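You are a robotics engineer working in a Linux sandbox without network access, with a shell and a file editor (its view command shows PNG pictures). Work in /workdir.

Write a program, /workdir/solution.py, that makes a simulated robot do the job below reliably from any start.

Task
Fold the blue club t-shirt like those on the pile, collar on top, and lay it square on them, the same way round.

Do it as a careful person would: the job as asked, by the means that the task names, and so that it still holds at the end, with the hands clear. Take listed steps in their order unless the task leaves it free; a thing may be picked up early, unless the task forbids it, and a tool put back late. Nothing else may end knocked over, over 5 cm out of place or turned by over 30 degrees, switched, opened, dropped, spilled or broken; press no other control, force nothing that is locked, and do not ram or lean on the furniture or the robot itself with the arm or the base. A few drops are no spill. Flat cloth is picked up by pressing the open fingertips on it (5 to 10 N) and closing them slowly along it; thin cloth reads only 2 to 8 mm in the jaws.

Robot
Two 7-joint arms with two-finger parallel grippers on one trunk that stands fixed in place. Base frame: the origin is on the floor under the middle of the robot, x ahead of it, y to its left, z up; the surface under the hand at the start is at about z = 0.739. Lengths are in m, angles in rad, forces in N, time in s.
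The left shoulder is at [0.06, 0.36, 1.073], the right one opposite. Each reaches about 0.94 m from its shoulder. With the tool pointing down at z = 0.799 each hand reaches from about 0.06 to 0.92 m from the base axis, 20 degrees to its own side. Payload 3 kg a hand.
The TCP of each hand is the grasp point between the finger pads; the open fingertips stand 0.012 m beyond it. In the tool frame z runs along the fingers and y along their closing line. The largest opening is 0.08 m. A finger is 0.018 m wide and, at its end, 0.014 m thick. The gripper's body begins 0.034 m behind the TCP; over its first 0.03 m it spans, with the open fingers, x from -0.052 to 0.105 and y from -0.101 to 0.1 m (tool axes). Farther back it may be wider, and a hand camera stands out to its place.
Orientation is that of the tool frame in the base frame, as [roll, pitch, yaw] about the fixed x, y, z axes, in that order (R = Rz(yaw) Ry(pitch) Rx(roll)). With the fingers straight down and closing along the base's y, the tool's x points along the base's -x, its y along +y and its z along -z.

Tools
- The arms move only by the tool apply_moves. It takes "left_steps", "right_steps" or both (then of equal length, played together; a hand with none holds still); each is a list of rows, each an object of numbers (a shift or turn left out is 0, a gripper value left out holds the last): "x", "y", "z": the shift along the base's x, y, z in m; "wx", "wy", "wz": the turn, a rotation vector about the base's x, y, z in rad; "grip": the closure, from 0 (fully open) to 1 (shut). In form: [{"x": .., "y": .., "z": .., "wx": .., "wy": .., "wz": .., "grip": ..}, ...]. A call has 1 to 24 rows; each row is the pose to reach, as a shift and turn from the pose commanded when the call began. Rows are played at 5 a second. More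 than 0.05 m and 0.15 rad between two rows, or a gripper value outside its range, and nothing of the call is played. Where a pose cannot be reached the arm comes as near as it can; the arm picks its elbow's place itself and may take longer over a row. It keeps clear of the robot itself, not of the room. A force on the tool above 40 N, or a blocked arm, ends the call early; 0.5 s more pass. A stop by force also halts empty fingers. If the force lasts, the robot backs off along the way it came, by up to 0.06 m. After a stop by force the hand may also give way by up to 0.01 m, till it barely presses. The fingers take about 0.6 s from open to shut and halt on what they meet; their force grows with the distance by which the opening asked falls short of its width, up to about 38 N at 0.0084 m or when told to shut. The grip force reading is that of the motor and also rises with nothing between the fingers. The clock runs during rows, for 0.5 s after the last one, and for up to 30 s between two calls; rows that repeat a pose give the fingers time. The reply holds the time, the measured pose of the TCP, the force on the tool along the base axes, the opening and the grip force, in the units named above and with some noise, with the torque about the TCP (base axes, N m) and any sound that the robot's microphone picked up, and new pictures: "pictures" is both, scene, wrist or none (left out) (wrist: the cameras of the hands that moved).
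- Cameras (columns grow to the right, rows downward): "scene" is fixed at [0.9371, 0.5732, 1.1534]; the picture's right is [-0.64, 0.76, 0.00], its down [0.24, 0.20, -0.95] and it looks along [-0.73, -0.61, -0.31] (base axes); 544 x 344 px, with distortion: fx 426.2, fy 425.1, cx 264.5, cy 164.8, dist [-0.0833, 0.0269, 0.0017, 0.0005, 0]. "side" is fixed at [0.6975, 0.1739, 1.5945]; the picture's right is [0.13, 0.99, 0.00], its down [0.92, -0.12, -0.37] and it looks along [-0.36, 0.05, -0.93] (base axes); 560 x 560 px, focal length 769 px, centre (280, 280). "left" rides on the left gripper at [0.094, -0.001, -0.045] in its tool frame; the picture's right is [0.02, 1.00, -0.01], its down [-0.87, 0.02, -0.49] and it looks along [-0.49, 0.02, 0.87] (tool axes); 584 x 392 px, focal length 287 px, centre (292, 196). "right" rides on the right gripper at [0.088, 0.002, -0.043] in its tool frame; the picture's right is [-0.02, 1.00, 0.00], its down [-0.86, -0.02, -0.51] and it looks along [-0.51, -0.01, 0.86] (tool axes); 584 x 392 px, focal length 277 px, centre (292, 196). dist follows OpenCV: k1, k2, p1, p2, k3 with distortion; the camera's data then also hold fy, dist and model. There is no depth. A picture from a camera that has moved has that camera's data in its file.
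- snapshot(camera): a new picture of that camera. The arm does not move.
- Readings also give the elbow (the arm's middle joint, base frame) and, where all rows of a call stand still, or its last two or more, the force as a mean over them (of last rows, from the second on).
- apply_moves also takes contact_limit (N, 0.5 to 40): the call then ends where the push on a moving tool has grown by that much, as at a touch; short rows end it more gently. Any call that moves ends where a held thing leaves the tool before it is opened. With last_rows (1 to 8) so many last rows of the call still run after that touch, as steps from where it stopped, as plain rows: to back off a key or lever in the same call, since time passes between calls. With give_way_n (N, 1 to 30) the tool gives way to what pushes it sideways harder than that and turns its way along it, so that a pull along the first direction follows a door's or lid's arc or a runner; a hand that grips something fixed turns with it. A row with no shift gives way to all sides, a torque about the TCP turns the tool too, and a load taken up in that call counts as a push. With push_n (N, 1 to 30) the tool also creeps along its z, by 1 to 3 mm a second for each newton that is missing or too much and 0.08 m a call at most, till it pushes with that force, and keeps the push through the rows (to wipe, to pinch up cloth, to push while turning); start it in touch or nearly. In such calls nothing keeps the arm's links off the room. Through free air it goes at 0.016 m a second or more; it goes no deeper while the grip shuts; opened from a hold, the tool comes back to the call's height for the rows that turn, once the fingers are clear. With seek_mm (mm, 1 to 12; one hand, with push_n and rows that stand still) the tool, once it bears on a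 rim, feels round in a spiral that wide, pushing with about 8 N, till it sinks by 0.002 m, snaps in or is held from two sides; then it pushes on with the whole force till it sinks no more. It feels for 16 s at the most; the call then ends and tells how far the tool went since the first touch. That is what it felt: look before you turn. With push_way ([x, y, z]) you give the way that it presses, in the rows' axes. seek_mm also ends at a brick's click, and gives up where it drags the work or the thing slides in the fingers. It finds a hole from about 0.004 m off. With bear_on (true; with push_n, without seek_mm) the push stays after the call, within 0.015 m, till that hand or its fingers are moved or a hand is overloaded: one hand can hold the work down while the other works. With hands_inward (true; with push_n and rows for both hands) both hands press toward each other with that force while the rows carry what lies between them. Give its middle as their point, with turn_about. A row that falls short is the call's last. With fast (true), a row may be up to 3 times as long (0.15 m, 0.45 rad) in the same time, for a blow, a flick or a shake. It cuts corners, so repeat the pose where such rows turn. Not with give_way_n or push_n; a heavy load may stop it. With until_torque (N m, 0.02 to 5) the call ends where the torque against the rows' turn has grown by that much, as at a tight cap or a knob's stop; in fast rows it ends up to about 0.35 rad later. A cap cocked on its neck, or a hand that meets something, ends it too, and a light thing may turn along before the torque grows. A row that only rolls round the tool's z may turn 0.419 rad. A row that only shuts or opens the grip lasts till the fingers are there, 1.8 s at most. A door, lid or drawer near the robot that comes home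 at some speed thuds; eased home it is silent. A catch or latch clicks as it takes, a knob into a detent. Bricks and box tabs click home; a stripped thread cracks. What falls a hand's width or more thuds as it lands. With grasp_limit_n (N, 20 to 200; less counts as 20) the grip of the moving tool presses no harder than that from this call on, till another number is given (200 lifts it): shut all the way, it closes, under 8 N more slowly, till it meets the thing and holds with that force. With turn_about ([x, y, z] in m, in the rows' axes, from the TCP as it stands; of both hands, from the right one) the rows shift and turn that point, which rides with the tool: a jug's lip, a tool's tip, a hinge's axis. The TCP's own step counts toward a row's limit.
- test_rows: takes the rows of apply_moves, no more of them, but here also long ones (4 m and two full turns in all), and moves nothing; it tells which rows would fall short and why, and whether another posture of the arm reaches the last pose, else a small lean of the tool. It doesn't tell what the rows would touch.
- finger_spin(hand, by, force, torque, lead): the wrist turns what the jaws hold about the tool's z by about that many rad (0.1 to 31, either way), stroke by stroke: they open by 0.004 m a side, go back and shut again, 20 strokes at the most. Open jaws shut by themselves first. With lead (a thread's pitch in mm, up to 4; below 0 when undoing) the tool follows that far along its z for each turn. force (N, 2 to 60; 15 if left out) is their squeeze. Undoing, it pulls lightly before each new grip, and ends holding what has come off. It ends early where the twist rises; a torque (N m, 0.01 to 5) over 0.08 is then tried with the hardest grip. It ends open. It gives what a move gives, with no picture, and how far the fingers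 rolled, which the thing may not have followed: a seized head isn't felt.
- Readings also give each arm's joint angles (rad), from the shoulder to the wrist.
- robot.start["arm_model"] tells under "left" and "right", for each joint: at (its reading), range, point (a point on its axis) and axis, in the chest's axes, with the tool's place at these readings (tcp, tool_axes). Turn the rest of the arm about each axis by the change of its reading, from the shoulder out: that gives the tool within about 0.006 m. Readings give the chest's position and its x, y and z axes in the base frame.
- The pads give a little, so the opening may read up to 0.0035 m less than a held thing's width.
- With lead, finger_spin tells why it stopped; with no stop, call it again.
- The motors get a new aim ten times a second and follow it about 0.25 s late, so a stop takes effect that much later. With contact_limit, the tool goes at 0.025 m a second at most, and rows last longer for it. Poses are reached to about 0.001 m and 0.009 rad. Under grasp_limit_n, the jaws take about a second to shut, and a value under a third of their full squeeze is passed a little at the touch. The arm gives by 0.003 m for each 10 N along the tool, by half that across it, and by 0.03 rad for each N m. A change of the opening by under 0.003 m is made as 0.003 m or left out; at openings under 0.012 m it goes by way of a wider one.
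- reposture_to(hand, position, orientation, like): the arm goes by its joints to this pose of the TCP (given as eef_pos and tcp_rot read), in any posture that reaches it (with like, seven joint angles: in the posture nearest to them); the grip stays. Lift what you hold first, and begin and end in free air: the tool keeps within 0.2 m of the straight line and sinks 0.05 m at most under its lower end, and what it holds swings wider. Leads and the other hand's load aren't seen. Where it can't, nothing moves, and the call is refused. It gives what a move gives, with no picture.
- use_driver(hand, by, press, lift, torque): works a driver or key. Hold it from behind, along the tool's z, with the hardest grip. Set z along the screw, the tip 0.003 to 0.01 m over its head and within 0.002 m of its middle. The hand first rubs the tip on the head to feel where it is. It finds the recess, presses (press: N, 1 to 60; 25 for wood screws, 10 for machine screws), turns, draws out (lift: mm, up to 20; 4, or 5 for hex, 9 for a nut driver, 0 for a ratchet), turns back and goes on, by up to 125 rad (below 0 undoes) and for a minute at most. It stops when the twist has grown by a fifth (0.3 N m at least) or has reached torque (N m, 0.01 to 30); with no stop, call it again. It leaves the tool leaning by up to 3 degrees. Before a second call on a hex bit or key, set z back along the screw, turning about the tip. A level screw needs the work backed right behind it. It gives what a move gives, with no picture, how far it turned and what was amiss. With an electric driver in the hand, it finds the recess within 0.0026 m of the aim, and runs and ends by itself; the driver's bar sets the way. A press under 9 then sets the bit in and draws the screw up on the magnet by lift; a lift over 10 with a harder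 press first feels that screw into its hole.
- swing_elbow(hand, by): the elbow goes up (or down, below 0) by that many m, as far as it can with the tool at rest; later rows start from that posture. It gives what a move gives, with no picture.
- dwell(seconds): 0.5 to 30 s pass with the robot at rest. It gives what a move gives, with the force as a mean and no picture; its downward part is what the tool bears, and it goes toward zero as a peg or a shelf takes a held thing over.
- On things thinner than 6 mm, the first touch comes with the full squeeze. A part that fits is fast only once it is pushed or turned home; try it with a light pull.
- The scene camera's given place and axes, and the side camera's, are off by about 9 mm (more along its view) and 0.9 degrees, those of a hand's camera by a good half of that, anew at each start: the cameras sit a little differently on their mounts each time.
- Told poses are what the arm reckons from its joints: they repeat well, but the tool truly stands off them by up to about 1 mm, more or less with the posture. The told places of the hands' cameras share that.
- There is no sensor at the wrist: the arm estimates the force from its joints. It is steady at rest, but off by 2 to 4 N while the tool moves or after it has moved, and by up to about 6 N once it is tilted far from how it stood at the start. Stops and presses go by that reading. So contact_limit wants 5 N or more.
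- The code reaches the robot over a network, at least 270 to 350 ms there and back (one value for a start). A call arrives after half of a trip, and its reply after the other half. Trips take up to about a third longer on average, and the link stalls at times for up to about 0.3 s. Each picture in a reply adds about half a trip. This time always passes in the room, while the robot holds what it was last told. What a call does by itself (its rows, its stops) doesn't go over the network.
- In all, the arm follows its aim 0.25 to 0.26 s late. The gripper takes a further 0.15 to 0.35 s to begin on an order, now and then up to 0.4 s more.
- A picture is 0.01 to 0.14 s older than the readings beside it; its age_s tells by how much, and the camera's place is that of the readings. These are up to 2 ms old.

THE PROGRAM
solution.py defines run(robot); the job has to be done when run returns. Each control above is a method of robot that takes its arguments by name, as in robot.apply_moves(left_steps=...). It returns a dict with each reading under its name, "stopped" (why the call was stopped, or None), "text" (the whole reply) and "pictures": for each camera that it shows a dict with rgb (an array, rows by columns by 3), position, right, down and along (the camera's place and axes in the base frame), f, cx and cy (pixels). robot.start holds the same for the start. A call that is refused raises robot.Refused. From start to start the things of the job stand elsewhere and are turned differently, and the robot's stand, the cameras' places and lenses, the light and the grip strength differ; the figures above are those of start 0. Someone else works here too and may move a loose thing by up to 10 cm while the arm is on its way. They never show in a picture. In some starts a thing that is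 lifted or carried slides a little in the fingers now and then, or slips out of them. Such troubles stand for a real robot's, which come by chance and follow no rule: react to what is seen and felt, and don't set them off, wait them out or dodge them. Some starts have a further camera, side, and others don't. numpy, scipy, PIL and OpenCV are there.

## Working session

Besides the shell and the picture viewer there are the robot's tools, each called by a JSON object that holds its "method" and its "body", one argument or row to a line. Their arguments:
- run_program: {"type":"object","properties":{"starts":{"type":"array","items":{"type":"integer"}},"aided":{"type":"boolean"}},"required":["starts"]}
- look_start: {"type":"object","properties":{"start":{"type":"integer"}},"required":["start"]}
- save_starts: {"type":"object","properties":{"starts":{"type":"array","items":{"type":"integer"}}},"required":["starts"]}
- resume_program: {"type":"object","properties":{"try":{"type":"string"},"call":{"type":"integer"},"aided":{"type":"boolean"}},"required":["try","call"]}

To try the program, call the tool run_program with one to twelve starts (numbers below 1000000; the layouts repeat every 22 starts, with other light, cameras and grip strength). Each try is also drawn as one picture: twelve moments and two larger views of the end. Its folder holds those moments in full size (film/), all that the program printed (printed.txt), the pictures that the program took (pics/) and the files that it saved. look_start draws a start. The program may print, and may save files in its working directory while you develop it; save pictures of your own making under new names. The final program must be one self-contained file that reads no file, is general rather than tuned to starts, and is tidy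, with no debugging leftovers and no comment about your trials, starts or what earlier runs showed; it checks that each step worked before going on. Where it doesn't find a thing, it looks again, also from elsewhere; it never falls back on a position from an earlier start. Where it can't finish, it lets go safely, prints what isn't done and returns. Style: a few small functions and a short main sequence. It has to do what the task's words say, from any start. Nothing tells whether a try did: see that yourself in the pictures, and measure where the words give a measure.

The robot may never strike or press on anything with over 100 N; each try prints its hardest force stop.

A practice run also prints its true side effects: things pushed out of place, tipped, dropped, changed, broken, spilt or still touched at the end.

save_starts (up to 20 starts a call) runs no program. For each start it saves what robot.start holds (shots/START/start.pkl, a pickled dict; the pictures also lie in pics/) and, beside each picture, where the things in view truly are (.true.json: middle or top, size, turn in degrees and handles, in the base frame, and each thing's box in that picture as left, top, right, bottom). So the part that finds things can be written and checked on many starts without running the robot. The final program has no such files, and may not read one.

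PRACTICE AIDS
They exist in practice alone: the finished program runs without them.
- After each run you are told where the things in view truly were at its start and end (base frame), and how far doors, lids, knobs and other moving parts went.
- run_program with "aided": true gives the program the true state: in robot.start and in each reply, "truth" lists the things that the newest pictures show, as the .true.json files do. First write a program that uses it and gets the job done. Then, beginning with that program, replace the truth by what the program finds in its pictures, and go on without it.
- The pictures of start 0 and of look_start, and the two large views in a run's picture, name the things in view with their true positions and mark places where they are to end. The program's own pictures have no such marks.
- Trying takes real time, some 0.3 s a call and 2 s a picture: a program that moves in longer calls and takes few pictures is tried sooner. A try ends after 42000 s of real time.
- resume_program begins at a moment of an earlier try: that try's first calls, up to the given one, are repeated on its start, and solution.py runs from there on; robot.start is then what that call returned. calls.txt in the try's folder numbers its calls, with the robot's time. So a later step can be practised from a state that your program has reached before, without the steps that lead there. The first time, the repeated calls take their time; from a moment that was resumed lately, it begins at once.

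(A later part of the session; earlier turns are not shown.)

```bash
cd /workdir; cat src/a_rig.py
```

```text
"""Fold the crumpled club t-shirt and lay it on the pile of folded ones.

The shirt is hung from its corners until it lies flat and face up. One two-handed lay folds
both sides under, a second one halves it onto the pile. The pile is slid to where both hands
reach it, and slid back to its place at the end.

Places and directions in the plane of the table are complex numbers, x + iy.
"""
import contextlib
import itertools
from collections import namedtuple

import cv2
import numpy as np
from scipy import ndimage
from scipy.optimize import least_squares
from scipy.spatial.transform import Rotation

HANDS = ('left', 'right')
SIDE = {'left': 1, 'right': -1}
SHOULDER = {'left': 0.06 + 0.36j, 'right': 0.06 - 0.36j}
SHOULDER_Z = 1.073
MAX_STRETCH = 0.703                     # from shoulder to wrist, with the elbow still bent
REACH = 0.845                           # along the table, from under the shoulder
CRAMPED = 0.45                          # any nearer, and the arm is folded tight and stiff
WRIST_RANGE = 2.7
REST_JOINTS = [0.1, -0.75, 0.0, 2.7, 0.0, 1.2, -1.47]
FINGERTIP = 0.012
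GRIPPER_HULL = np.array([(x, side * y, z) for side in (1, -1) for x, y, z in (
    (0.009, 0.042, 0.012), (-0.009, 0.042, 0.012), (0.04, 0.1, -0.026), (-0.045, 0.1, -0.026), (0.105, 0.03, -0.026))])
CLEAR_HEIGHT = 0.13                     # over all the cloth on the table

SHIRT_WIDTH, SHIRT_LENGTH = 0.336, 0.468
LOGO_FROM_HEM = 0.354
PILE_WIDTH, PILE_LENGTH, PILE_HEIGHT = 0.20, 0.227, 0.042
STRIP_WIDTH = 0.197                     # with the sides folded under
SIDE_PINCH = 0.09                       # from the shirt's middle line; the fold rolls out a little farther

# A hand: TCP place, TCP height over the table, the way from its camera to its fingers, and the
# lean about the closing line (above 0 lifts the camera's side).
Pose = namedtuple('Pose', 'at height yaw pitch')
# A garment: its middle and the way its collar points.
Place = namedtuple('Place', 'at way')
# Laying down with both hands: their middle at the end, the way from the right hand to the left,
# the way back to where the cloth touches first, and stations (distance back, height).
Lay = namedtuple('Lay', 'at line back path')


class Trouble(Exception):
    """A step did not work."""


def unit(z):
    return z / np.abs(z)


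def wrap(angle):
    return (angle + np.pi) % (2 * np.pi) - np.pi


def over(excess, scale):
    return (np.maximum(excess, 0) / scale) ** 2


def choices(*axes):
    """Every combination of the given values, as flat arrays."""
    return [a.ravel() for a in np.meshgrid(*axes, indexing='ij')]


def other(hand):
    return 'right' if hand == 'left' else 'left'


# ---------------------------------------------------------------- arms

def stretch(arm, fingers):
    """Distance from shoulder to wrist, for the TCP at `arm` from the shoulder."""
    along = (arm * fingers).sum(-1)
    across = np.linalg.norm(arm - along[..., None] * fingers, axis=-1)
    return np.hypot(along - 0.207, across - 0.088)


def tool_axes(yaw, pitch):
    return Rotation.from_euler('yz', np.stack([pitch + np.pi, yaw], -1))


def strides(places, axes):
    """Sizes of the steps between frames; 3 rad count as 1 m, as in the limits of a row."""
    return np.maximum(np.linalg.norm(np.diff(places, axis=0), axis=1), (axes[1:] * axes[:-1].inv()).magnitude() / 3)


def unwrapped(turns):
    """Rotation vectors that go on smoothly past half a turn."""
    vectors = turns.as_rotvec()
    for before, vector in zip(vectors, vectors[1:]):
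        if np.linalg.norm(vector - before) > np.pi:
            vector *= 1 - 2 * np.pi / np.linalg.norm(vector)
    return vectors


def easy_yaw(hand, at):
    """The yaw that leaves the wrist in the middle of its range."""
    return np.angle(at - SHOULDER[hand]) - SIDE[hand] * np.pi / 4


def pose(hand, at, height, yaw, pitch=0.0):
    """A pose, with its yaw on the turn that the wrist's range allows."""
    return Pose(at, height, easy_yaw(hand, at) + wrap(yaw - easy_yaw(hand, at)), pitch)


def stroke(hand, begin, way):
    """Poses for letting go: the opening fingers move on, as far as they reach, and smooth out the pinch."""
    steps = ((0.002, 0), (0.006, 0), (0.012, 0), (0.02, 0), (0.03, 0), (0.045, 0), (0.055, 0.015), (0.055, 0.05))
    way = way * np.mean(abs(begin.at + way * np.linspace(0, 0.055) - SHOULDER[hand]) < REACH + 0.015)
    return [begin._replace(at=begin.at + shift * way, height=begin.height + up) for shift, up in steps]


def rest_pose(hand):
    return pose(hand, 0.38 + 0.33j * SIDE[hand], 0.35, -SIDE[hand] * np.pi / 2)


class Arms:
    """Moves the hands through poses."""

    def __init__(self, robot):
        self.robot, self.reading = robot, robot.start
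        self.misses = []                    # where a pinch has just found no cloth
        self.set_table(SHOULDER_Z - 0.33)   # only for the first look round; then it is measured

    def set_table(self, z):
        self.table_z = z
        self.pose = {hand: self.measured_pose(hand) for hand in HANDS}

    def position(self, hand):
        return np.array(self.reading[hand + '_eef_pos'], float)

    def rotation(self, hand):
        return Rotation.from_euler('xyz', self.reading[hand + '_tcp_rot'])

    def measured_pose(self, hand):
        x, y, z = self.position(hand)
        pitch, _, yaw = self.rotation(hand).as_euler('yxz')
        return pose(hand, x + 1j * y, z - self.table_z, yaw, wrap(pitch - np.pi))

    def holds(self, hand):
        return 0.0007 < self.reading[hand + '_width'] < 0.022

    def arm_vector(self, hand, at, height):
        flat = at - SHOULDER[hand]
        return np.stack([flat.real, flat.imag, height + self.table_z - SHOULDER_Z], -1)

    def frames(self, hand, track):
        """Positions and rotations along a track; the fingers tilt outward where reach needs it."""
        at, (height, yaw, pitch) = track[:, 0], track[:, 1:].real.T
        arm, axes = self.arm_vector(hand, at, height), tool_axes(yaw, pitch)
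        hinge = np.cross([0, 0, -1.0], arm)
        hinge /= np.linalg.norm(hinge, axis=1, keepdims=True)
        tilts, fingers = np.arange(0, 1.9, 0.02), axes.apply([0, 0, 1.0])
        need = [stretch(arm, Rotation.from_rotvec(hinge * t).apply(fingers)) for t in tilts]
        tilt = tilts[(np.maximum(need, MAX_STRETCH) + 0.01 * tilts[:, None]).argmin(0)]
        axes = Rotation.from_rotvec(hinge * tilt[:, None]) * axes
        lowest = (axes.as_matrix()[:, 2] @ GRIPPER_HULL.T).min(1)
        return np.c_[at.real, at.imag, np.maximum(height, -lowest) + self.table_z], axes

    def tracks(self, ways, speed, ease):
        """One frame a row for each hand, beginning with the one it has. `ease` rows are averaged."""
        tracks = {hand: np.array([self.pose[hand]], complex) for hand in ways}
        fine = np.linspace(0, 1, 17)
        for goals in zip(*ways.values()):
            legs = {hand: (tracks[hand][-1], np.array(goal) - tracks[hand][-1])
                    for hand, goal in zip(ways, goals)}
            seconds = np.full(len(fine) - 1, 1e-4)
            for hand, (begin, step) in legs.items():
                seconds = np.maximum(seconds, strides(*self.frames(hand, begin + fine[:, None] * step)) / speed)
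            clock = np.r_[0, np.cumsum(seconds)]
            ticks = np.linspace(0, clock[-1], int(np.ceil(clock[-1] * 5)) + 1)[1:]
            share = np.interp(ticks, clock, fine)[:, None]
            for hand, (begin, step) in legs.items():
                tracks[hand] = np.r_[tracks[hand], begin + share * step]
        frames = {}
        for hand, track in tracks.items():
            padded = np.pad(track, ((ease - 1, ease - 1), (0, 0)), 'edge')
            track = np.lib.stride_tricks.sliding_window_view(padded, ease, axis=0).mean(-1)
            places, axes = self.frames(hand, track)
            fade = np.linspace(1, 0, len(track))[:, None]
            askew = (self.rotation(hand) * axes[0].inv()).as_rotvec()
            frames[hand] = (places + fade * (self.position(hand) - places[0]),
                            Rotation.from_rotvec(fade * askew) * axes)
        return frames

    @staticmethod
    def rows(frames, begin, picks, **grip):
        steps = {}
        for hand, (places, axes) in frames.items():
            moves = np.c_[places[picks] - places[begin], unwrapped(axes[picks] * axes[begin].inv())]
            steps[hand + '_steps'] = [dict(zip(('x', 'y', 'z', 'wx', 'wy', 'wz'), move), **grip)
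                                      for move in moves.tolist()]
        return steps

    def play(self, **call):
        try:
            self.reading = self.robot.apply_moves(**call)
        except self.robot.Refused as refusal:
            raise Trouble(refusal) from refusal

    def can(self, ways):
        """Whether the robot finds that the hands get through these poses."""
        frames = self.tracks(ways, 2.5, 1)
        last = len(next(iter(frames.values()))[0]) - 1
        picks = np.unique(np.linspace(1, last, 24).round().astype(int))
        try:
            return 'fall short' not in self.robot.test_rows(**self.rows(frames, 0, picks))['text']
        except self.robot.Refused:
            return False

    def move(self, ways, speed=0.5, ease=1, opening=None, **limits):
        """Take each hand through its list of poses; the lists are equally long."""
        frames = self.tracks(ways, speed, ease)
        grip = {} if opening is None else {'grip': 1 - opening / 0.08}
        count = len(next(iter(frames.values()))[0])
        if max(strides(*frame).max() for frame in frames.values()) > 0.048:
            limits['fast'] = True
        for begin in range(0, count - 1, 24):
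            picks = np.arange(begin + 1, min(begin + 25, count))
            self.play(**self.rows(frames, begin, picks, **grip), **limits)
            short = max(np.linalg.norm(places[picks[-1]] - self.position(hand))
                        for hand, (places, _) in frames.items())
            if self.reading['stopped'] or short > 0.025:
                self.pose.update({hand: self.measured_pose(hand) for hand in ways})
                raise Trouble(self.reading['stopped'] or 'an arm fell short')
        self.pose.update({hand: way[-1] for hand, way in ways.items()})

    def travel(self, goals, opening=None):
        """Go through free air to one pose a hand."""
        try:
            self.move({hand: [self.clear(hand), goal] for hand, goal in goals.items()}, 0.45, 2, opening)
        except Trouble:
            self.park()
            self.move({hand: [goal] for hand, goal in goals.items()}, 0.2, 2, opening)

    def clear(self, hand, height=CLEAR_HEIGHT):
        return self.pose[hand]._replace(height=max(self.pose[hand].height, height))

    def reposture(self, hand):
        """Take an arm to rest by its joints; False if it does not get there."""
        places, axes = self.frames(hand, np.array([rest_pose(hand)]))
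        try:
            self.reading = self.robot.reposture_to(hand=hand, position=places[0].tolist(),
                                                   orientation=axes[0].as_euler('xyz').tolist(), like=REST_JOINTS)
        except self.robot.Refused:
            return False
        there = np.linalg.norm(self.position(hand) - places[0]) < 0.02
        self.pose[hand] = rest_pose(hand) if there else self.measured_pose(hand)
        return there

    def park(self):
        """Take each arm back to its own side and set its elbow upright, away from walls."""
        away = sorted((hand for hand in HANDS if self.pose[hand] != rest_pose(hand)),
                      key=lambda hand: SIDE[hand] * self.pose[hand].at.imag)
        low = {hand: [self.clear(hand, 0.2)] for hand in away if self.pose[hand].height < 0.18}
        if low:
            with contextlib.suppress(Trouble):
                self.move(low, 0.2, 2)
        for hand in [hand for hand in away if not self.reposture(hand)]:
            if not self.reposture(hand):
                self.move({hand: [self.clear(hand), rest_pose(hand)]}, 0.2)

    def press(self, hands, rows):
        """Lower the fingertips until they bear on the table."""
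        for _ in range(8):
            self.play(**{hand + '_steps': [{}] * rows for hand in hands}, push_n=8)
            for hand in hands:
                self.pose[hand] = Pose(*self.measured_pose(hand)[:2], *self.pose[hand][2:])
            if all(self.reading[hand + '_force'][2] > 5 for hand in hands):
                return
        raise Trouble('the fingertips met nothing')

    def pinch_pose(self, hand, at, yaw, pitch, yaw_play=2.2):
        """The pose nearest to the given one that aims both fingertips evenly at `at`."""
        yaws, pitches = choices(yaw + np.linspace(-1.6, 1.6, 33), np.linspace(-0.36, 0.6, 33))
        fingers = tool_axes(yaws, pitches).apply([0, 0, 1.0])
        need = stretch(self.arm_vector(hand, at, 0.0) - FINGERTIP * fingers, fingers)
        k = np.argmin(((yaws - yaw) / yaw_play) ** 2 + (pitches - pitch) ** 2 + over(need - MAX_STRETCH + 0.002, 0.002)
                      + over(abs(wrap(yaws - easy_yaw(hand, at))) - WRIST_RANGE, 0.01))
        return pose(hand, at + 0.025 * np.tan(pitches[k]) * np.exp(1j * yaws[k]), 0.025, yaws[k], pitches[k])

    def pinch(self, poses, opening):
        """Press the open fingertips on the cloth and close them slowly along it."""
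        self.travel({hand: low._replace(height=CLEAR_HEIGHT) for hand, low in poses.items()}, opening)
        self.move({hand: [low] for hand, low in poses.items()}, 0.15, 2)
        self.press(poses, 8)
        grips = np.linspace(1 - opening / 0.08, 0.78, 5)[1:].tolist()
        closing = [{}, *(dict(grip=grip, x=0.0003 * (-1) ** k) for k, grip in enumerate(grips)), dict(grip=1)]
        pressing = {}
        for hand in poses:
            if self.would_judder(hand):
                ease = 0.0003 * self.reading[hand + '_force'][2]
                self.play(**{hand + '_steps': [dict(row, z=ease) for row in [{}, *closing]]})
            else:
                pressing[hand + '_steps'] = closing
        if pressing:
            self.play(**pressing, push_n=8)
        with contextlib.suppress(Trouble):
            self.move({hand: [self.clear(hand, self.pose[hand].height + 0.015)] for hand in poses}, 0.04, opening=0)
        missed = [low.at for hand, low in poses.items() if not self.holds(hand)]
        self.misses = self.misses + missed if missed else []
        if missed:
            self.let_go(poses, 0)
            raise Trouble('a pinch found no cloth')

    def would_judder(self, hand):
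        """Whether a stiff arm's fingertips stand on the bare table, on either side of the cloth."""
        at, height, _, pitch = self.pose[hand]
        return abs(at - SHOULDER[hand]) < CRAMPED + 0.05 and height < FINGERTIP + 0.008 * abs(pitch) + 0.0015

    def check_hold(self, hands):
        if not all(self.holds(hand) for hand in hands):
            raise Trouble('a hand has no cloth in it')

    def let_go(self, hands, way):
        self.move({hand: stroke(hand, self.pose[hand], way) for hand in hands}, 0.2, opening=0.03)


class Hold:
    """Both hands on the shirt, moved as one."""

    def __init__(self, arms, left, right, pitch, **play):
        self.arms, self.pitch = arms, pitch
        self.middle, self.span, self.height = (left + right) / 2, abs(left - right), 0.0
        self.angle = self.first_angle = np.angle((left - right) / 1j)
        self.pinches = {hand: arms.pinch_pose(hand, at, self.angle - SIDE[hand] * np.pi / 2, pitch, **play)
                        for hand, at in zip(HANDS, (left, right))}
        self.in_the_way = [hand for hand in HANDS if self.span < 0.2 and self.pinches[hand].pitch > pitch + 0.05][:1]

    def take(self, opening):
        """Pinch the cloth. A hand that must lean toward the other to reach goes first and then makes way."""
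        for hand in self.in_the_way:
            self.arms.pinch({hand: self.pinches[hand]}, opening)
            self.arms.move({hand: [self.hand_pose(hand, self.middle, self.angle, 0.028)]}, 0.1)
        self.arms.pinch({hand: low for hand, low in self.pinches.items() if hand not in self.in_the_way}, opening)

    def reaching(self, hand):
        if hand in self.in_the_way:
            return [self.hand_pose(hand, self.middle, self.angle, 0.028)] * 2
        return [self.pinches[hand]._replace(height=height) for height in (CLEAR_HEIGHT, 0.015)]

    def hand_pose(self, hand, middle, angle, height):
        half = self.span / 2 - FINGERTIP * np.sin(self.pitch)
        at = middle + SIDE[hand] * 1j * np.exp(1j * angle) * half
        turn = self.pinches[hand].yaw + angle - self.first_angle - easy_yaw(hand, at)
        return Pose(at, height, easy_yaw(hand, at) + np.clip(turn, -WRIST_RANGE, WRIST_RANGE), self.pitch)

    def ways(self, stations):
        return {hand: [self.hand_pose(hand, *station) for station in stations] for hand in HANDS}

    def lifting(self, lay):
        """Stations from here to where the shirt hangs ready for a lay."""
        middle, angle, height = self.laying(lay)[0]
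        return [(self.middle + along * (middle - self.middle), self.angle + along * (angle - self.angle),
                 self.height + up * (height - self.height))
                for along, up in ((0, 0.35), (0.15, 0.7), (0.4, 0.97), (0.7, 1), (1, 1))]

    @staticmethod
    def laying(lay):
        return [(lay.at + shift * lay.back, np.angle(lay.line / 1j), height) for shift, height in lay.path]

    def first_possible(self, lays):
        if any(abs(low.at - SHOULDER[hand]) > REACH + 0.033 for hand, low in self.pinches.items()):
            return None
        if not self.height:
            self.arms.park()
        for lay in lays:
            ways = self.ways(self.lifting(lay) + self.laying(lay))
            for hand in HANDS:
                reaching = [] if self.height else self.reaching(hand)
                ways[hand] = [*reaching, *ways[hand], stroke(hand, ways[hand][-1], -lay.back)[-3]]
            if self.arms.can(ways):
                return lay
        return None

    def go(self, stations, speed, ease):
        self.arms.move(self.ways(stations), speed, ease)
        self.middle, self.angle, self.height = stations[-1]
        self.arms.check_hold(HANDS)

    def tauten(self, longest, give):
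        """Part the hands until the cloth between them is that long; if it pulls first, give by that share."""
        while self.span < longest:
            self.span = min(self.span + 0.025, longest)
            self.go([(self.middle, self.angle, self.height)], 0.1, 1)
            x, y, _ = np.subtract(self.arms.reading['right_force'], self.arms.reading['left_force'])
            pull = ((x + 1j * y) / np.exp(1j * self.angle)).imag
            if pull > 8:
                self.span = (1 - give) * self.span - min(0.001 * pull, 0.025)
                return

    def lay_down(self, lay, speed):
        self.go(self.laying(lay), speed, 1)
        self.arms.let_go(HANDS, -lay.back)
```

```bash
cd /workdir; cat src/b_see.py; cat src/c_plan.py
```

```text
# ---------------------------------------------------------------- pictures

CELL = 0.002
GRID = np.add.outer(np.arange(0.1, 1.3, CELL), 1j * np.arange(-0.9, 0.9, CELL))


def camera_axes(picture):
    return np.c_[picture['right'], picture['down'], picture['along']]


def matched_rays(shots):
    """Features seen in two pictures: which pictures, and the rays in their cameras' axes."""
    sift, found, matches = cv2.SIFT_create(1200, contrastThreshold=0.012), [], []
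    for _, picture in shots:
        points, looks = sift.detectAndCompute(cv2.cvtColor(picture['rgb'], cv2.COLOR_RGB2GRAY), None)
        pixels = np.reshape([p.pt for p in points], (-1, 2)) - [picture['cx'], picture['cy']]
        found.append((np.c_[pixels / picture['f'], np.ones(len(pixels))], looks))
    for i, j in itertools.combinations([k for k, f in enumerate(found) if len(f[0]) > 2], 2):
        matches += [(i, j, *found[i][0][best.queryIdx], *found[j][0][best.trainIdx])
                    for best, second in cv2.BFMatcher().knnMatch(found[i][1], found[j][1], 2)
                    if best.distance < 0.7 * second.distance]
    matches = np.reshape(matches, (-1, 8))
    return matches[:, :2].astype(int), matches[:, 2:].reshape(-1, 2, 3)


def calibrate(shots):
    """Turn and shift of each hand camera that make matched rays meet, and the table's height."""
    which, rays = matched_rays(shots)
    axes = np.array([camera_axes(picture) for _, picture in shots])[which]
    eyes = np.array([picture['position'] for _, picture in shots])[which]
    owner = np.array([HANDS.index(hand) for hand, _ in shots])[which]

    def meet(errors):
        errors = errors.reshape(2, 6)
        ways = (axes @ Rotation.from_rotvec(errors[:, :3]).as_matrix()[owner] @ rays[..., None])[..., 0]
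        origins = eyes + (axes @ errors[owner, 3:, None])[..., 0]
        normal, base = np.cross(ways[:, 0], ways[:, 1]), origins[:, 1] - origins[:, 0]
        size = np.linalg.norm(normal, axis=1) + 1e-9
        depth = (np.cross(base, ways[:, 1]) * normal).sum(1) / size ** 2
        return (base * normal).sum(1) / size, origins[:, 0, 2] + depth * ways[:, 0, 2]

    errors, usual = np.zeros(12), np.tile([0.006] * 3 + [0.004] * 3, 2)
    for gate in (0.03, 0.01, 0.004, 0.002):
        gap, z = meet(errors)
        good = (abs(gap) < gate) & (abs(z - SHOULDER_Z + 0.3) < 0.12)
        if good.sum() < 15:
            raise Trouble('the table was not seen well enough')
        errors = least_squares(lambda e: np.r_[meet(e)[0][good] * 3 / gate, 0.5 * e / usual],
                               errors, loss='soft_l1', x_scale=usual).x
    z = meet(errors)[1][good]
    return dict(zip(HANDS, errors.reshape(2, 6))), np.percentile(z, 25)


def corrected(picture, error):
    axes = camera_axes(picture)
    right, down, along = (axes @ Rotation.from_rotvec(error[:3]).as_matrix()).T
    return dict(picture, position=picture['position'] + axes @ error[3:], right=right, down=down, along=along)


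def top_view(picture, z):
    """The picture's colours on GRID at height z; NaN where it shows nothing."""
    points = np.dstack([GRID.real, GRID.imag, np.full(GRID.shape, z)]) - picture['position']
    seen = (points @ camera_axes(picture)).astype(np.float32)
    pixels = seen[..., :2] / np.maximum(seen[..., 2:], 1e-3) * picture['f'] + [picture['cx'], picture['cy']]
    return cv2.remap(picture['rgb'].astype(np.float32), pixels.astype(np.float32), None,
                     cv2.INTER_LINEAR, borderValue=(np.nan,) * 3)


def blueness(view):
    return (view[..., 2] - view[..., 0]) / (view[..., 2] + view[..., 0] + 10)


def morph(mask, operation, size):
    cells = int(size / CELL) | 1
    disc = cv2.getStructuringElement(cv2.MORPH_ELLIPSE, (cells, cells))
    return cv2.morphologyEx(mask.astype(np.uint8), operation, disc) > 0


def blobs(mask, least_area):
    """The connected parts of a mask, largest first."""
    labels, _ = ndimage.label(mask)
    areas = np.bincount(labels.ravel())[1:] * CELL ** 2
    return [labels == k + 1 for k in np.argsort(-areas) if areas[k] >= least_area]


def outline(mask):
    """Points round a blob, CELL apart."""
    rings, _ = cv2.findContours(mask.astype(np.uint8), cv2.RETR_EXTERNAL, cv2.CHAIN_APPROX_NONE)
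    columns, rows = max(rings, key=len)[:, 0].T
    ring = GRID[rows, columns]
    run = np.r_[0, np.cumsum(abs(np.diff(ring)))]
    return np.interp(np.arange(0, run[-1], CELL), run, ring)


def covers(mask, points):
    cells = (points - GRID[0, 0]) / CELL
    return mask[np.clip(np.rint(cells.real).astype(int), 0, GRID.shape[0] - 1),
                np.clip(np.rint(cells.imag).astype(int), 0, GRID.shape[1] - 1)]


def distance_from(mask):
    return (ndimage.distance_transform_edt(~mask) - ndimage.distance_transform_edt(mask)) * CELL


def patch(along, across):
    """Points that fill a rectangle."""
    return np.add.outer(np.arange(*along, CELL), 1j * np.arange(*across, CELL))


def outside(points, place, length=PILE_LENGTH, width=PILE_WIDTH):
    """Signed distance of points from a rectangle, by default a folded shirt."""
    local = (points - place.at) / place.way
    x, y = abs(local.real) - length / 2, abs(local.imag) - width / 2
    return np.hypot(np.maximum(x, 0), np.maximum(y, 0)) + np.minimum(np.maximum(x, y), 0)


def printed(view, cloth):
    light = view.sum(-1)
    return cloth & ((blueness(view) < 0.15) | (light > 1.45 * np.nanmedian(light[cloth])))


def logos(view, cloth, least_area=0.0016):
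    """The printed cubes that lie open on the cloth, each with the way to its collar."""
    found = []
    for cube in blobs(morph(morph(printed(view, cloth), cv2.MORPH_CLOSE, 0.006), cv2.MORPH_OPEN, 0.03), least_area):
        orange = cube & (blueness(view) < -0.2)
        if cube.sum() * CELL ** 2 < 0.008 and 0.12 < orange.sum() / cube.sum() < 0.55:
            middle = GRID[cube].mean()
            found.append(Place(middle, unit(GRID[orange].mean() - middle) * np.exp(-2.17j)))
    return found


class Table:
    """The table top, as the rectangle round everything of its colour."""

    def __init__(self, views):
        wood = np.zeros(GRID.shape, bool)
        ahead = (abs(GRID.real - 0.72) < 0.15) & (abs(GRID.imag) < 0.45)
        for view in views:
            view = cv2.GaussianBlur(view, (0, 0), 1.5)
            warmth = np.log((view[..., 0] + 8) / (view[..., 2] + 8))
            usual, high = np.nanpercentile(warmth[ahead & ~(blueness(view) > 0.1)], [50, 84])
            alike = warmth > usual - np.clip(4 * (high - usual), 0.07, 0.35)
            for part in blobs(morph(alike, cv2.MORPH_OPEN, 0.02), 0.1)[:1]:
                wood |= part
        if not wood.any():
            raise Trouble('the table was not found')
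        ring = outline(wood)
        ways = np.exp(1j * np.arange(-0.75, 0.75, 0.005))
        turned = ring / ways[:, None]
        self.way = ways[np.argmin(np.ptp(turned.real, axis=1) * np.ptp(turned.imag, axis=1))]
        ring = ring / self.way
        self.near, self.far = ring.real.min(), ring.real.max()
        self.right, self.left = ring.imag.min(), ring.imag.max()

    def from_edges(self, points):
        depth = (points / self.way).real
        return np.minimum(depth - self.near, self.far - depth)

    def from_ends(self, points):
        across = (points / self.way).imag
        return np.minimum(across - self.right, self.left - across)

    def spots(self):
        """Places from above which all of it is seen."""
        return [self.way * (self.near + 0.28 + 1j * y) for y in np.linspace(self.right + 0.33, self.left - 0.33, 3)]

    def cloth_in(self, view):
        near = (self.from_edges(GRID) > -0.08) & (self.from_ends(GRID) > 0.012)
        blue = morph((blueness(view) > 0.15) & near, cv2.MORPH_OPEN, 0.006)
        return ndimage.binary_fill_holes(blue)


def parallax(picture, points, z_from, z_to):
    """Where the rays through points at one height cross another height."""
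    x, y, z = picture['position']
    return x + 1j * y + (points - x - 1j * y) * (z - z_to) / (z - z_from)


def find_pile(picture, table, table_z):
    """The share of the pile's outline that the picture shows, and the pile's place."""
    top = table_z + PILE_HEIGHT - 0.004
    view = top_view(picture, top)
    best = (0, None)
    for cloth in blobs(table.cloth_in(view), 0.035):
        upper = outline(cloth)
        lower = parallax(picture, upper, top, table_z + 0.004)

        def misfit(values):
            place = Place(values[0] + 1j * values[1], np.exp(1j * values[2]))
            return np.minimum(outside(upper, place), outside(lower, place))

        for logo, turn in itertools.product(logos(view, cloth), (-0.25, 0.25)):
            guess = [logo.at.real, logo.at.imag, np.angle(logo.way) + turn]
            fit = least_squares(misfit, guess, loss='cauchy', f_scale=0.01, x_scale=[1, 1, 8])
            share = (abs(fit.fun) < 0.011).sum() * CELL / (2 * PILE_LENGTH + 2 * PILE_WIDTH)
            if share > best[0]:
                best = (share, Place(fit.x[0] + 1j * fit.x[1], np.exp(1j * fit.x[2])))
    return best


def lies_square(picture, table, table_z, pile, slack):
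    """Whether the topmost shirt has its print in the middle and keeps to the edges of the pile."""
    view = top_view(picture, table_z + PILE_HEIGHT + 0.015)
    for stack in blobs(table.cloth_in(view), 0.035):
        ring = (outline(stack) - pile.at) / pile.way
        within = all(abs(reach).max() < size / 2 + slack and np.ptp(reach) < size + slack + 0.009
                     for reach, size in ((ring.real, PILE_LENGTH), (ring.imag, PILE_WIDTH)))
        for logo in logos(view, stack):
            if within and abs(logo.at - pile.at - 0.02 * pile.way) < 0.025 and abs(logo.way - pile.way) < 0.2:
                return True
    return False


class Shirt:
    """What a view from above shows of the shirt. Corners are indices into its outline."""

    def __init__(self, view, mask):
        self.mask, self.ring = mask, outline(mask)
        self.middle, self.area = GRID[mask].mean(), mask.sum() * CELL ** 2
        self.logo = next(iter(logos(view, mask, 0.0026)), None)
        self.face_up = printed(view, morph(mask, cv2.MORPH_ERODE, 0.01)).sum() * CELL ** 2 > 0.001
        behind, ahead = np.roll(self.ring, 20) - self.ring, np.roll(self.ring, -20) - self.ring
        sense = np.sign((self.ring.conj() * np.roll(self.ring, -1)).imag.sum())
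        self.angle = (sense * np.angle(behind * ahead.conj())) % (2 * np.pi)
        self.grips = self.ring + 0.02 * np.exp(1j * (np.angle(ahead) + sense * self.angle / 2))
        smooth = ndimage.gaussian_filter1d(self.angle, 2, mode='wrap')
        self.corners = np.flatnonzero((smooth == ndimage.minimum_filter1d(smooth, 25, mode='wrap')) & (smooth < 2.6))

    def pairs(self):
        return list(itertools.combinations(self.corners, 2))

    def apart(self, pair):
        return abs(self.ring[pair[0]] - self.ring[pair[1]])

    def hem_misfit(self, pair):
        """How unlike the hem the outline between two corners is."""
        first, last = sorted(pair)
        edge = min(self.ring[first:last + 1], np.r_[self.ring[last:], self.ring[:first + 1]], key=len)
        middle, line = (edge[0] + edge[-1]) / 2, unit(edge[-1] - edge[0])
        bow, excess = abs(((edge - middle) / line).imag).max(), self.apart(pair) - SHIRT_WIDTH
        misfit = (over(-excess, 0.035) + over(excess - 0.01, 0.015) + over(bow, 0.025)
                  + over(abs(self.angle[list(pair)] - 1.45), 0.5).sum())
        if self.logo:
            aside, askew = abs(((self.logo.at - middle) / line).real), abs((self.logo.way / line).real)
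            misfit += over(aside - 0.07, 0.03) + over(askew - 0.35, 0.12)
        return misfit

    def open_hem(self):
        """The middle of the hem, if the shirt lies spread out and face up."""
        if not self.logo or len(self.corners) < 2:
            return None
        pair = min(self.pairs(), key=self.hem_misfit)
        one, two = self.ring[list(pair)]
        way = 1j * unit(one - two)
        hem = Place((one + two) / 2, way * np.sign((self.logo.way / way).real))
        offset = (self.logo.at - hem.at) / hem.way
        chest = covers(self.mask, self.logo.at + self.logo.way * patch((-0.05, 0.07), (-0.13, 0.13)))
        beyond = covers(self.mask, self.logo.at + self.logo.way * patch((0.13, 0.17), (-0.13, 0.13)))
        spread = (self.hem_misfit(pair) < 5 and abs(self.logo.way - hem.way) < 0.3 and 0.17 < offset.real < 0.38
                  and abs(offset.imag) < 0.05 and chest.mean() > 0.98 and beyond.mean() < 0.05)
        return hem if spread else None

    def strip(self):
        """Middle and width of the line to halve it on, if both sides are neatly folded under."""
        if not self.logo:
            return None
        ways = self.logo.way * np.exp(1j * np.linspace(-0.2, 0.2, 81))
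        way = ways[np.ptp((self.ring / ways[:, None]).imag, axis=1).argmin()]
        ring = (self.ring - self.logo.at) / way
        fold = (ring.real.max() + ring.real.min()) / 2 - 0.006
        waist = ring.imag[abs(ring.real - fold) < 0.02]
        neat = (0.08 < ring.real.max() < 0.135 and -0.395 < ring.real.min() < -0.3
                and 0.177 < np.ptp(waist) < 0.22 and np.ptp(ring.imag) < 0.235 and abs(ring.imag.mean()) < 0.017
                and self.area > 0.82 * np.ptp(ring.real) * np.ptp(ring.imag))
        if not neat:
            return None
        return Place(self.logo.at + way * (fold + 0.5j * (waist.max() + waist.min())), way), np.ptp(waist)

# ---------------------------------------------------------------- where to do things

SPOTS = np.add.outer(np.arange(0.3, 0.96, 0.02), 1j * np.arange(-0.5, 0.51, 0.025)).ravel()
HAND_LINES = 1j * np.exp(1j * np.radians(np.arange(-70, 71, 5)))    # from the right hand to the left
PILE_RIM = [0.06 * x + 0.053j * y for x in range(-2, 3) for y in range(-2, 3) if 2 in (abs(x), abs(y))]
PUSH_HEIGHT, PUSH_RUN_UP = 0.017, 0.03
NUDGE = 0.025                           # in a longer push without a let-up the fingertips wedge the pile down
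LOADED_PITCH = 0.45                     # keeps the pushing hand's camera over the shirt on the pile

# Held along one side, the shirt is first drawn out over its far sleeve, then laid back over it;
# the near sleeve hangs from the hands and ends underneath.
SIDES_OUT = ((-0.033, 0.385), (-0.013, 0.335), (0.174, 0.195), (0.252, 0.185))
SIDES_BACK = ((0.18, 0.185), (0.12, 0.138), (0.07, 0.071), (0.04, 0.038), (0.016, 0.022))
HALVING_PATH = tuple((shift, PILE_HEIGHT + height)
                     for shift, height in ((0.245, 0.27), (0.235, 0.23), (0.015, 0.045), (0, 0.03)))


def ranked(cost, at, way, count=8):
    """Indices of the cheapest placements, no two of them alike."""
    cost = cost.copy()
    for _ in range(count):
        k = np.argmin(cost)
        yield k
        cost[(abs(at - at[k]) < 0.07) & (abs(way - way[k]) < 0.2)] = np.inf


def crowding(distance, margin):
    """Cost of coming nearer than a margin; it rises steeply after the first 2 cm."""
    return over(margin - distance, 0.015) + over(margin - 0.02 - distance, 0.003)


class Room:
    """Costs of putting hands and cloth at places, given the table and where the pile stands."""

    def __init__(self, table, *piles):
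        self.table, self.piles = table, piles

    def pile_slid_to(self, spot):
        """The room with the pile all along its way to a spot."""
        return Room(self.table, *(Place(at, spot.way) for at in np.linspace(self.piles[0].at, spot.at, 4)[1:]))

    def near_pile(self, at, margin):
        return sum(crowding(outside(at, pile), margin) for pile in self.piles)

    def hand(self, hand, at, height):
        radius = abs(at - SHOULDER[hand])
        reach = REACH + np.interp(height, [0.02, 0.12, 0.3, 0.62], [0, 0.03, 0.05, 0.01])
        cost = over(radius - reach + 0.11, 0.08) + over(radius - reach, 0.004)
        cost = cost + over(np.interp(height, [0.13, 0.4], [CRAMPED, 0.34]) - radius, 0.02) + over(0.34 - at.real, 0.02)
        cost = cost + over(0.17 - self.table.from_ends(at), 0.005)
        return cost + (height < 0.12) * self.near_pile(at, np.interp(radius, [0.7, 0.8], [0.1, 0.125]))

    def grasp(self, hand, at):
        return self.hand(hand, at, 0.02) + over(0.04 - self.table.from_edges(at), 0.008)

    @staticmethod
    def near_idle(hand, at):
        """Cost of a hand that works alone coming near the one at rest."""
        return over(0.42 - abs(at - rest_pose(other(hand)).at), 0.03)

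    @staticmethod
    def crossing(left, right, height):
        """Cost of one arm reaching across the other."""
        skew = abs(np.angle((left - right) / (1j * (left + right))))
        limit = np.interp(abs(left - right), [0.13, 0.21, 0.32], [0.88, 1.0, 1.25 if height > 0.2 else 1.55])
        return over(skew / limit - 0.33, 0.3) + over(skew - limit, 0.04)

    def hands(self, left, right, height):
        return self.hand('left', left, height) + self.hand('right', right, height) + self.crossing(left, right, height)

    def grasps(self, left, right):
        return self.grasp('left', left) + self.grasp('right', right) + self.crossing(left, right, 0)

    def either_grasps(self, one, two):
        return np.minimum(self.grasps(one, two), self.grasps(two, one))

    def side_grasps(self, collar_hand, shoulder, hem):
        return self.grasps(*(shoulder, hem)[::SIDE[collar_hand]])

    def cloth(self, *points, overhang=0.05):
        return sum(over(0.015 - self.table.from_edges(at), overhang)
                   + over(0.03 - self.table.from_ends(at), 0.015) + self.near_pile(at, 0.04)
                   for at in points)


def plan_trail(room, hand, held_at, length):
    """Where one hand ends, and the way back along the shirt that it has drawn out behind it."""
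    end, back = choices(SPOTS, np.exp(1j * np.radians(np.arange(0, 360, 10))))
    tail = end + back * length
    cost = room.hand(hand, end, 0.04) + room.hand(hand, tail, length) + room.either_grasps(end, tail)
    cost += room.cloth(*(end + back * (x + 1j * y) for x in (0.1, 0.3, 0.5) for y in (-0.13, 0, 0.13)), overhang=0.03)
    cost += room.near_idle(hand, end) + room.near_idle(hand, tail) + room.hand(hand, end + 0.2 * back, 0.23)
    k = np.argmin(cost + over(abs(tail - held_at), 0.7))
    return end[k], back[k]


def flat_path(length, extent):
    """Stations that lay hanging cloth flat; what is longer than `extent` goes into a pleat."""
    return ((extent - 0.03, length + 0.06), (extent - 0.06, length - 0.03), (0.12, length - extent + 0.135),
            (0.115, 0.13), (0.04, 0.05), (0, 0.02))


def plan_lays(room, span, senses, strips=None):
    """Ways to lay flat a shirt that hangs from both hands; given `strips`, it hangs by its hem."""
    length = np.interp(span, [0.36, 0.48, 0.55], [SHIRT_LENGTH, 0.43, 0.36])
    middle, line, sense, extent = choices(SPOTS, HAND_LINES, senses, np.unique(np.minimum([0.31, 0.37, 1], length)))
    back, half = -1j * line * sense, line * span / 2
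    tail, swept, pleated = middle + back * (extent - 0.03), middle - 0.035 * back, extent < length
    cost = room.hands(tail + half, tail - half, length) + 10 * pleated
    cost += room.grasps(middle + half, middle - half)
    cost += sum(room.near_pile(middle + 0.06 * back + side * half, 0.1) for side in (1, -1))
    cost += room.cloth(swept + half, swept - half, overhang=0.015)
    if strips:
        cost += room.cloth(tail, *(tail - 0.1 * back + 0.24 * side * line for side in (1, -1)), overhang=0.09)
        shoulders = tail + np.where(pleated, 0.015, -0.03) * back
        cost += room.cloth(shoulders + 0.1 * line, shoulders, shoulders - 0.1 * line, overhang=0.012)
        cost += np.min([room.side_grasps(hand, tail + back * (1j * side * SIDE_PINCH - 0.04),
                                         middle + back * 1j * side * SIDE_PINCH) + lays[0][0]
                        for (hand, side), lays in strips.items()], 0)
    else:
        for side in (1, -1):
            cost += room.either_grasps(middle + side * half, tail + side * 0.12 * line) / 2
    return [Lay(middle[k], line[k], back[k], flat_path(length, extent[k])) for k in ranked(cost, middle, back)]


def edge_grips(strip, width, pile, spare=0.0):
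    """Where the left and the right hand take the strip, to lay it the way the pile lies.

    They pinch over the middle of the flaps underneath, so that these hang straight.
    """
    half = 1j * strip.way * np.sign(pile.way.real) * (max(width / 2 - 0.042, 0.056) + spare)
    return strip.at + half, strip.at - half


def lay_on(pile):
    return Lay(pile.at - 0.096 * pile.way, 1j * pile.way * np.sign(pile.way.real), pile.way, HALVING_PATH)


def lay_on_cost(table, pile):
    """How hard it is for both hands to lay the shirt on a pile that stands there."""
    room, lay, cost = Room(table), lay_on(pile), 0
    for shift, height in (lay.path[0], (-0.05, lay.path[-1][1])):
        middle = lay.at + shift * lay.back
        cost = cost + room.hands(middle + 0.06 * lay.line, middle - 0.06 * lay.line, height)
    return cost


def pile_spots(table, home):
    """For each stretch of the table, the best place to lay the shirt on the pile, with its cost."""
    at, turn = choices(SPOTS, np.linspace(-0.6, 0.6, 7))
    way = home.way * np.exp(1j * turn)
    cost = (lay_on_cost(table, Place(at, way)) + over(0.12 - table.from_edges(at), 0.01)
            + over(abs(at - home.at), 0.2) + over(abs(turn) - 2.5 * abs(at - home.at), 0.15))
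    best = [np.where(at.imag == y, cost, np.inf).argmin() for y in np.unique(at.imag)]
    return [(cost[k], Place(at[k], way[k])) for k in best if cost[k] < cost.min() + 30]


def plan_side_folds(room, home, collar_hand, side):
    """Lays that fold both sides under, with their costs. The shirt is held along its given side."""
    middle, line = choices(SPOTS, HAND_LINES)
    way = line * SIDE[collar_hand]
    back, half = -1j * side * way, line * 0.2
    held = middle - back * STRIP_WIDTH / 2
    cost = room.hands(held - 0.03 * back + half, held - 0.03 * back - half, 0.02)
    for shift, height in (SIDES_OUT[0], SIDES_OUT[-1]):
        cost += room.hands(held + shift * back + half, held + shift * back - half, height) / 2
    rim = np.array([middle + way * (x + 1j * y) for x in (-0.24, -0.1, 0.1, 0.24) for y in (-0.1, 0.1)])
    grips = np.array(edge_grips(Place(middle, way), STRIP_WIDTH, home))
    cost += room.cloth(*rim, overhang=0.018) + 2 * room.grasps(*grips)
    cost += sum(over(abs(at - SHOULDER[hand]) - 0.77, 0.02) for hand, at in zip(HANDS, grips))
    rest = cost < np.sort(cost)[3000]
    cost[~rest] = np.inf
    cost[rest] += np.min([own + room.pile_slid_to(spot).near_pile(rim[:, rest], 0.05).sum(0)
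                          + Room(room.table, spot).near_pile(grips[:, rest], 0.14).sum(0)
                          for own, spot in pile_spots(room.table, home)], 0)
    return [(cost[k], Lay(held[k], line[k], back[k], SIDES_OUT + SIDES_BACK)) for k in ranked(cost, middle, line)]


class Pushes:
    """Every way for two fingertips to slide the pile along an arc, with its effort and where it ends."""

    face, length, bend = choices(1j ** np.arange(4), np.arange(0.01, 0.5, 0.01), np.linspace(-3.5, 3.5, 29))
    gap = np.where(abs(face.real) > 0.5, PILE_LENGTH, PILE_WIDTH) / 2 + 0.014

    def __init__(self, table, pile, from_shirt, loaded):
        self.table, self.pile, self.loaded = table, pile, loaded
        self.there, back = dict.fromkeys(HANDS, 0), dict.fromkeys(HANDS, 0)
        effort = over(self.length, 0.3) + over(abs(self.bend), 5)
        for share in (0, 0.33, 0.67, 1):
            place, heading = self.moved(share)
            fingers = place.at - heading * self.gap
            effort += over(0.1 - table.from_edges(place.at), 0.01) + over(0.17 - table.from_ends(place.at), 0.01)
            for rim in PILE_RIM:
                margin = 0.04 if share == 1 else min(0.04, covers(from_shirt, pile.at + pile.way * rim))
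                effort += crowding(covers(from_shirt, place.at + place.way * rim), margin)
            for finger in (-0.05j, 0.05j):
                effort += 3 * crowding(covers(from_shirt, fingers - heading * (PUSH_RUN_UP + finger)), 0.035)
            for hand in HANDS:
                self.there[hand] += self.strain(hand, fingers, heading, loaded)
                back[hand] += 0 if loaded else self.strain(hand, 2 * place.at - fingers, -heading, True)
        self.effort, self.ends = effort + np.minimum(*self.there.values()) + np.minimum(*back.values()), place

    def moved(self, share):
        """The pile's places and headings after that share of the pushes."""
        turn, heading = share * self.length * self.bend, self.pile.way * self.face
        shift = heading * np.exp(0.5j * turn) * share * self.length * np.sinc(turn / (2 * np.pi))
        return Place(self.pile.at + shift, self.pile.way * np.exp(1j * turn)), heading * np.exp(1j * turn)

    def strain(self, hand, at, heading, loaded):
        flat, pitch = at - SHOULDER[hand], LOADED_PITCH * loaded
        arm = np.stack([flat.real, flat.imag, np.full(at.shape, -0.32)], -1)
        lean = heading * np.sin(pitch)
        need = stretch(arm, np.stack([lean.real, lean.imag, np.full(at.shape, -np.cos(pitch))], -1))
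        return (over(need - 0.69, 0.03) + over(need - 0.72, 0.002) + crowding(need, 0.29)
                + loaded * over(abs(wrap(np.angle(-heading) - easy_yaw(hand, at))) - 2.65, 0.05)
                + over(0.02 - self.table.from_ends(at), 0.005)
                + over(0.36 - abs(at - 0.2 * lean - SHOULDER[other(hand)]), 0.02))

    def end(self, k):
        return Place(self.ends.at[k], self.ends.way[k])

    def poses(self, k):
        """The hand for one of the pushes, and its poses from the run-up until it has drawn back."""
        hand = min(HANDS, key=lambda h: self.there[h][k])
        track = [(place.at[k] - heading[k] * (self.gap[k] + let_up), heading[k])
                 for place, heading in map(self.moved, np.linspace(0, 1, int(self.length[k] / NUDGE) + 2))
                 for let_up in (0, NUDGE / 3)]
        first, last = ((at - PUSH_RUN_UP * heading, heading) for at, heading in (track[0], track[-2]))
        twist = max(abs(wrap(np.angle(-heading) - easy_yaw(hand, at))) for at, heading in track)
        camera = 1 if self.loaded or twist < 2.6 else -1
        return hand, [pose(hand, at, PUSH_HEIGHT, np.angle(-camera * heading), LOADED_PITCH * self.loaded)
                      for at, heading in (first, *track, last)]


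def plan_pushes(table, pile, goal_cost, from_shirt, loaded):
    """First pushes of the best ways to a goal in one push or two: hand, poses and the pile's new place."""
    first = Pushes(table, pile, from_shirt, loaded)
    cost = first.effort + goal_cost(first.ends)
    for k in ranked(first.effort + 0.3 * np.sqrt(cost), *first.ends, 40):
        second = Pushes(table, first.end(k), from_shirt, loaded)
        cost[k] = min(cost[k], first.effort[k] + 2 + 1.25 * (second.effort + goal_cost(second.ends)).min())
    return [(*first.poses(k), first.end(k)) for k in ranked(cost, *first.ends, 5) if cost[k] < 0.9 * goal_cost(pile)]
```

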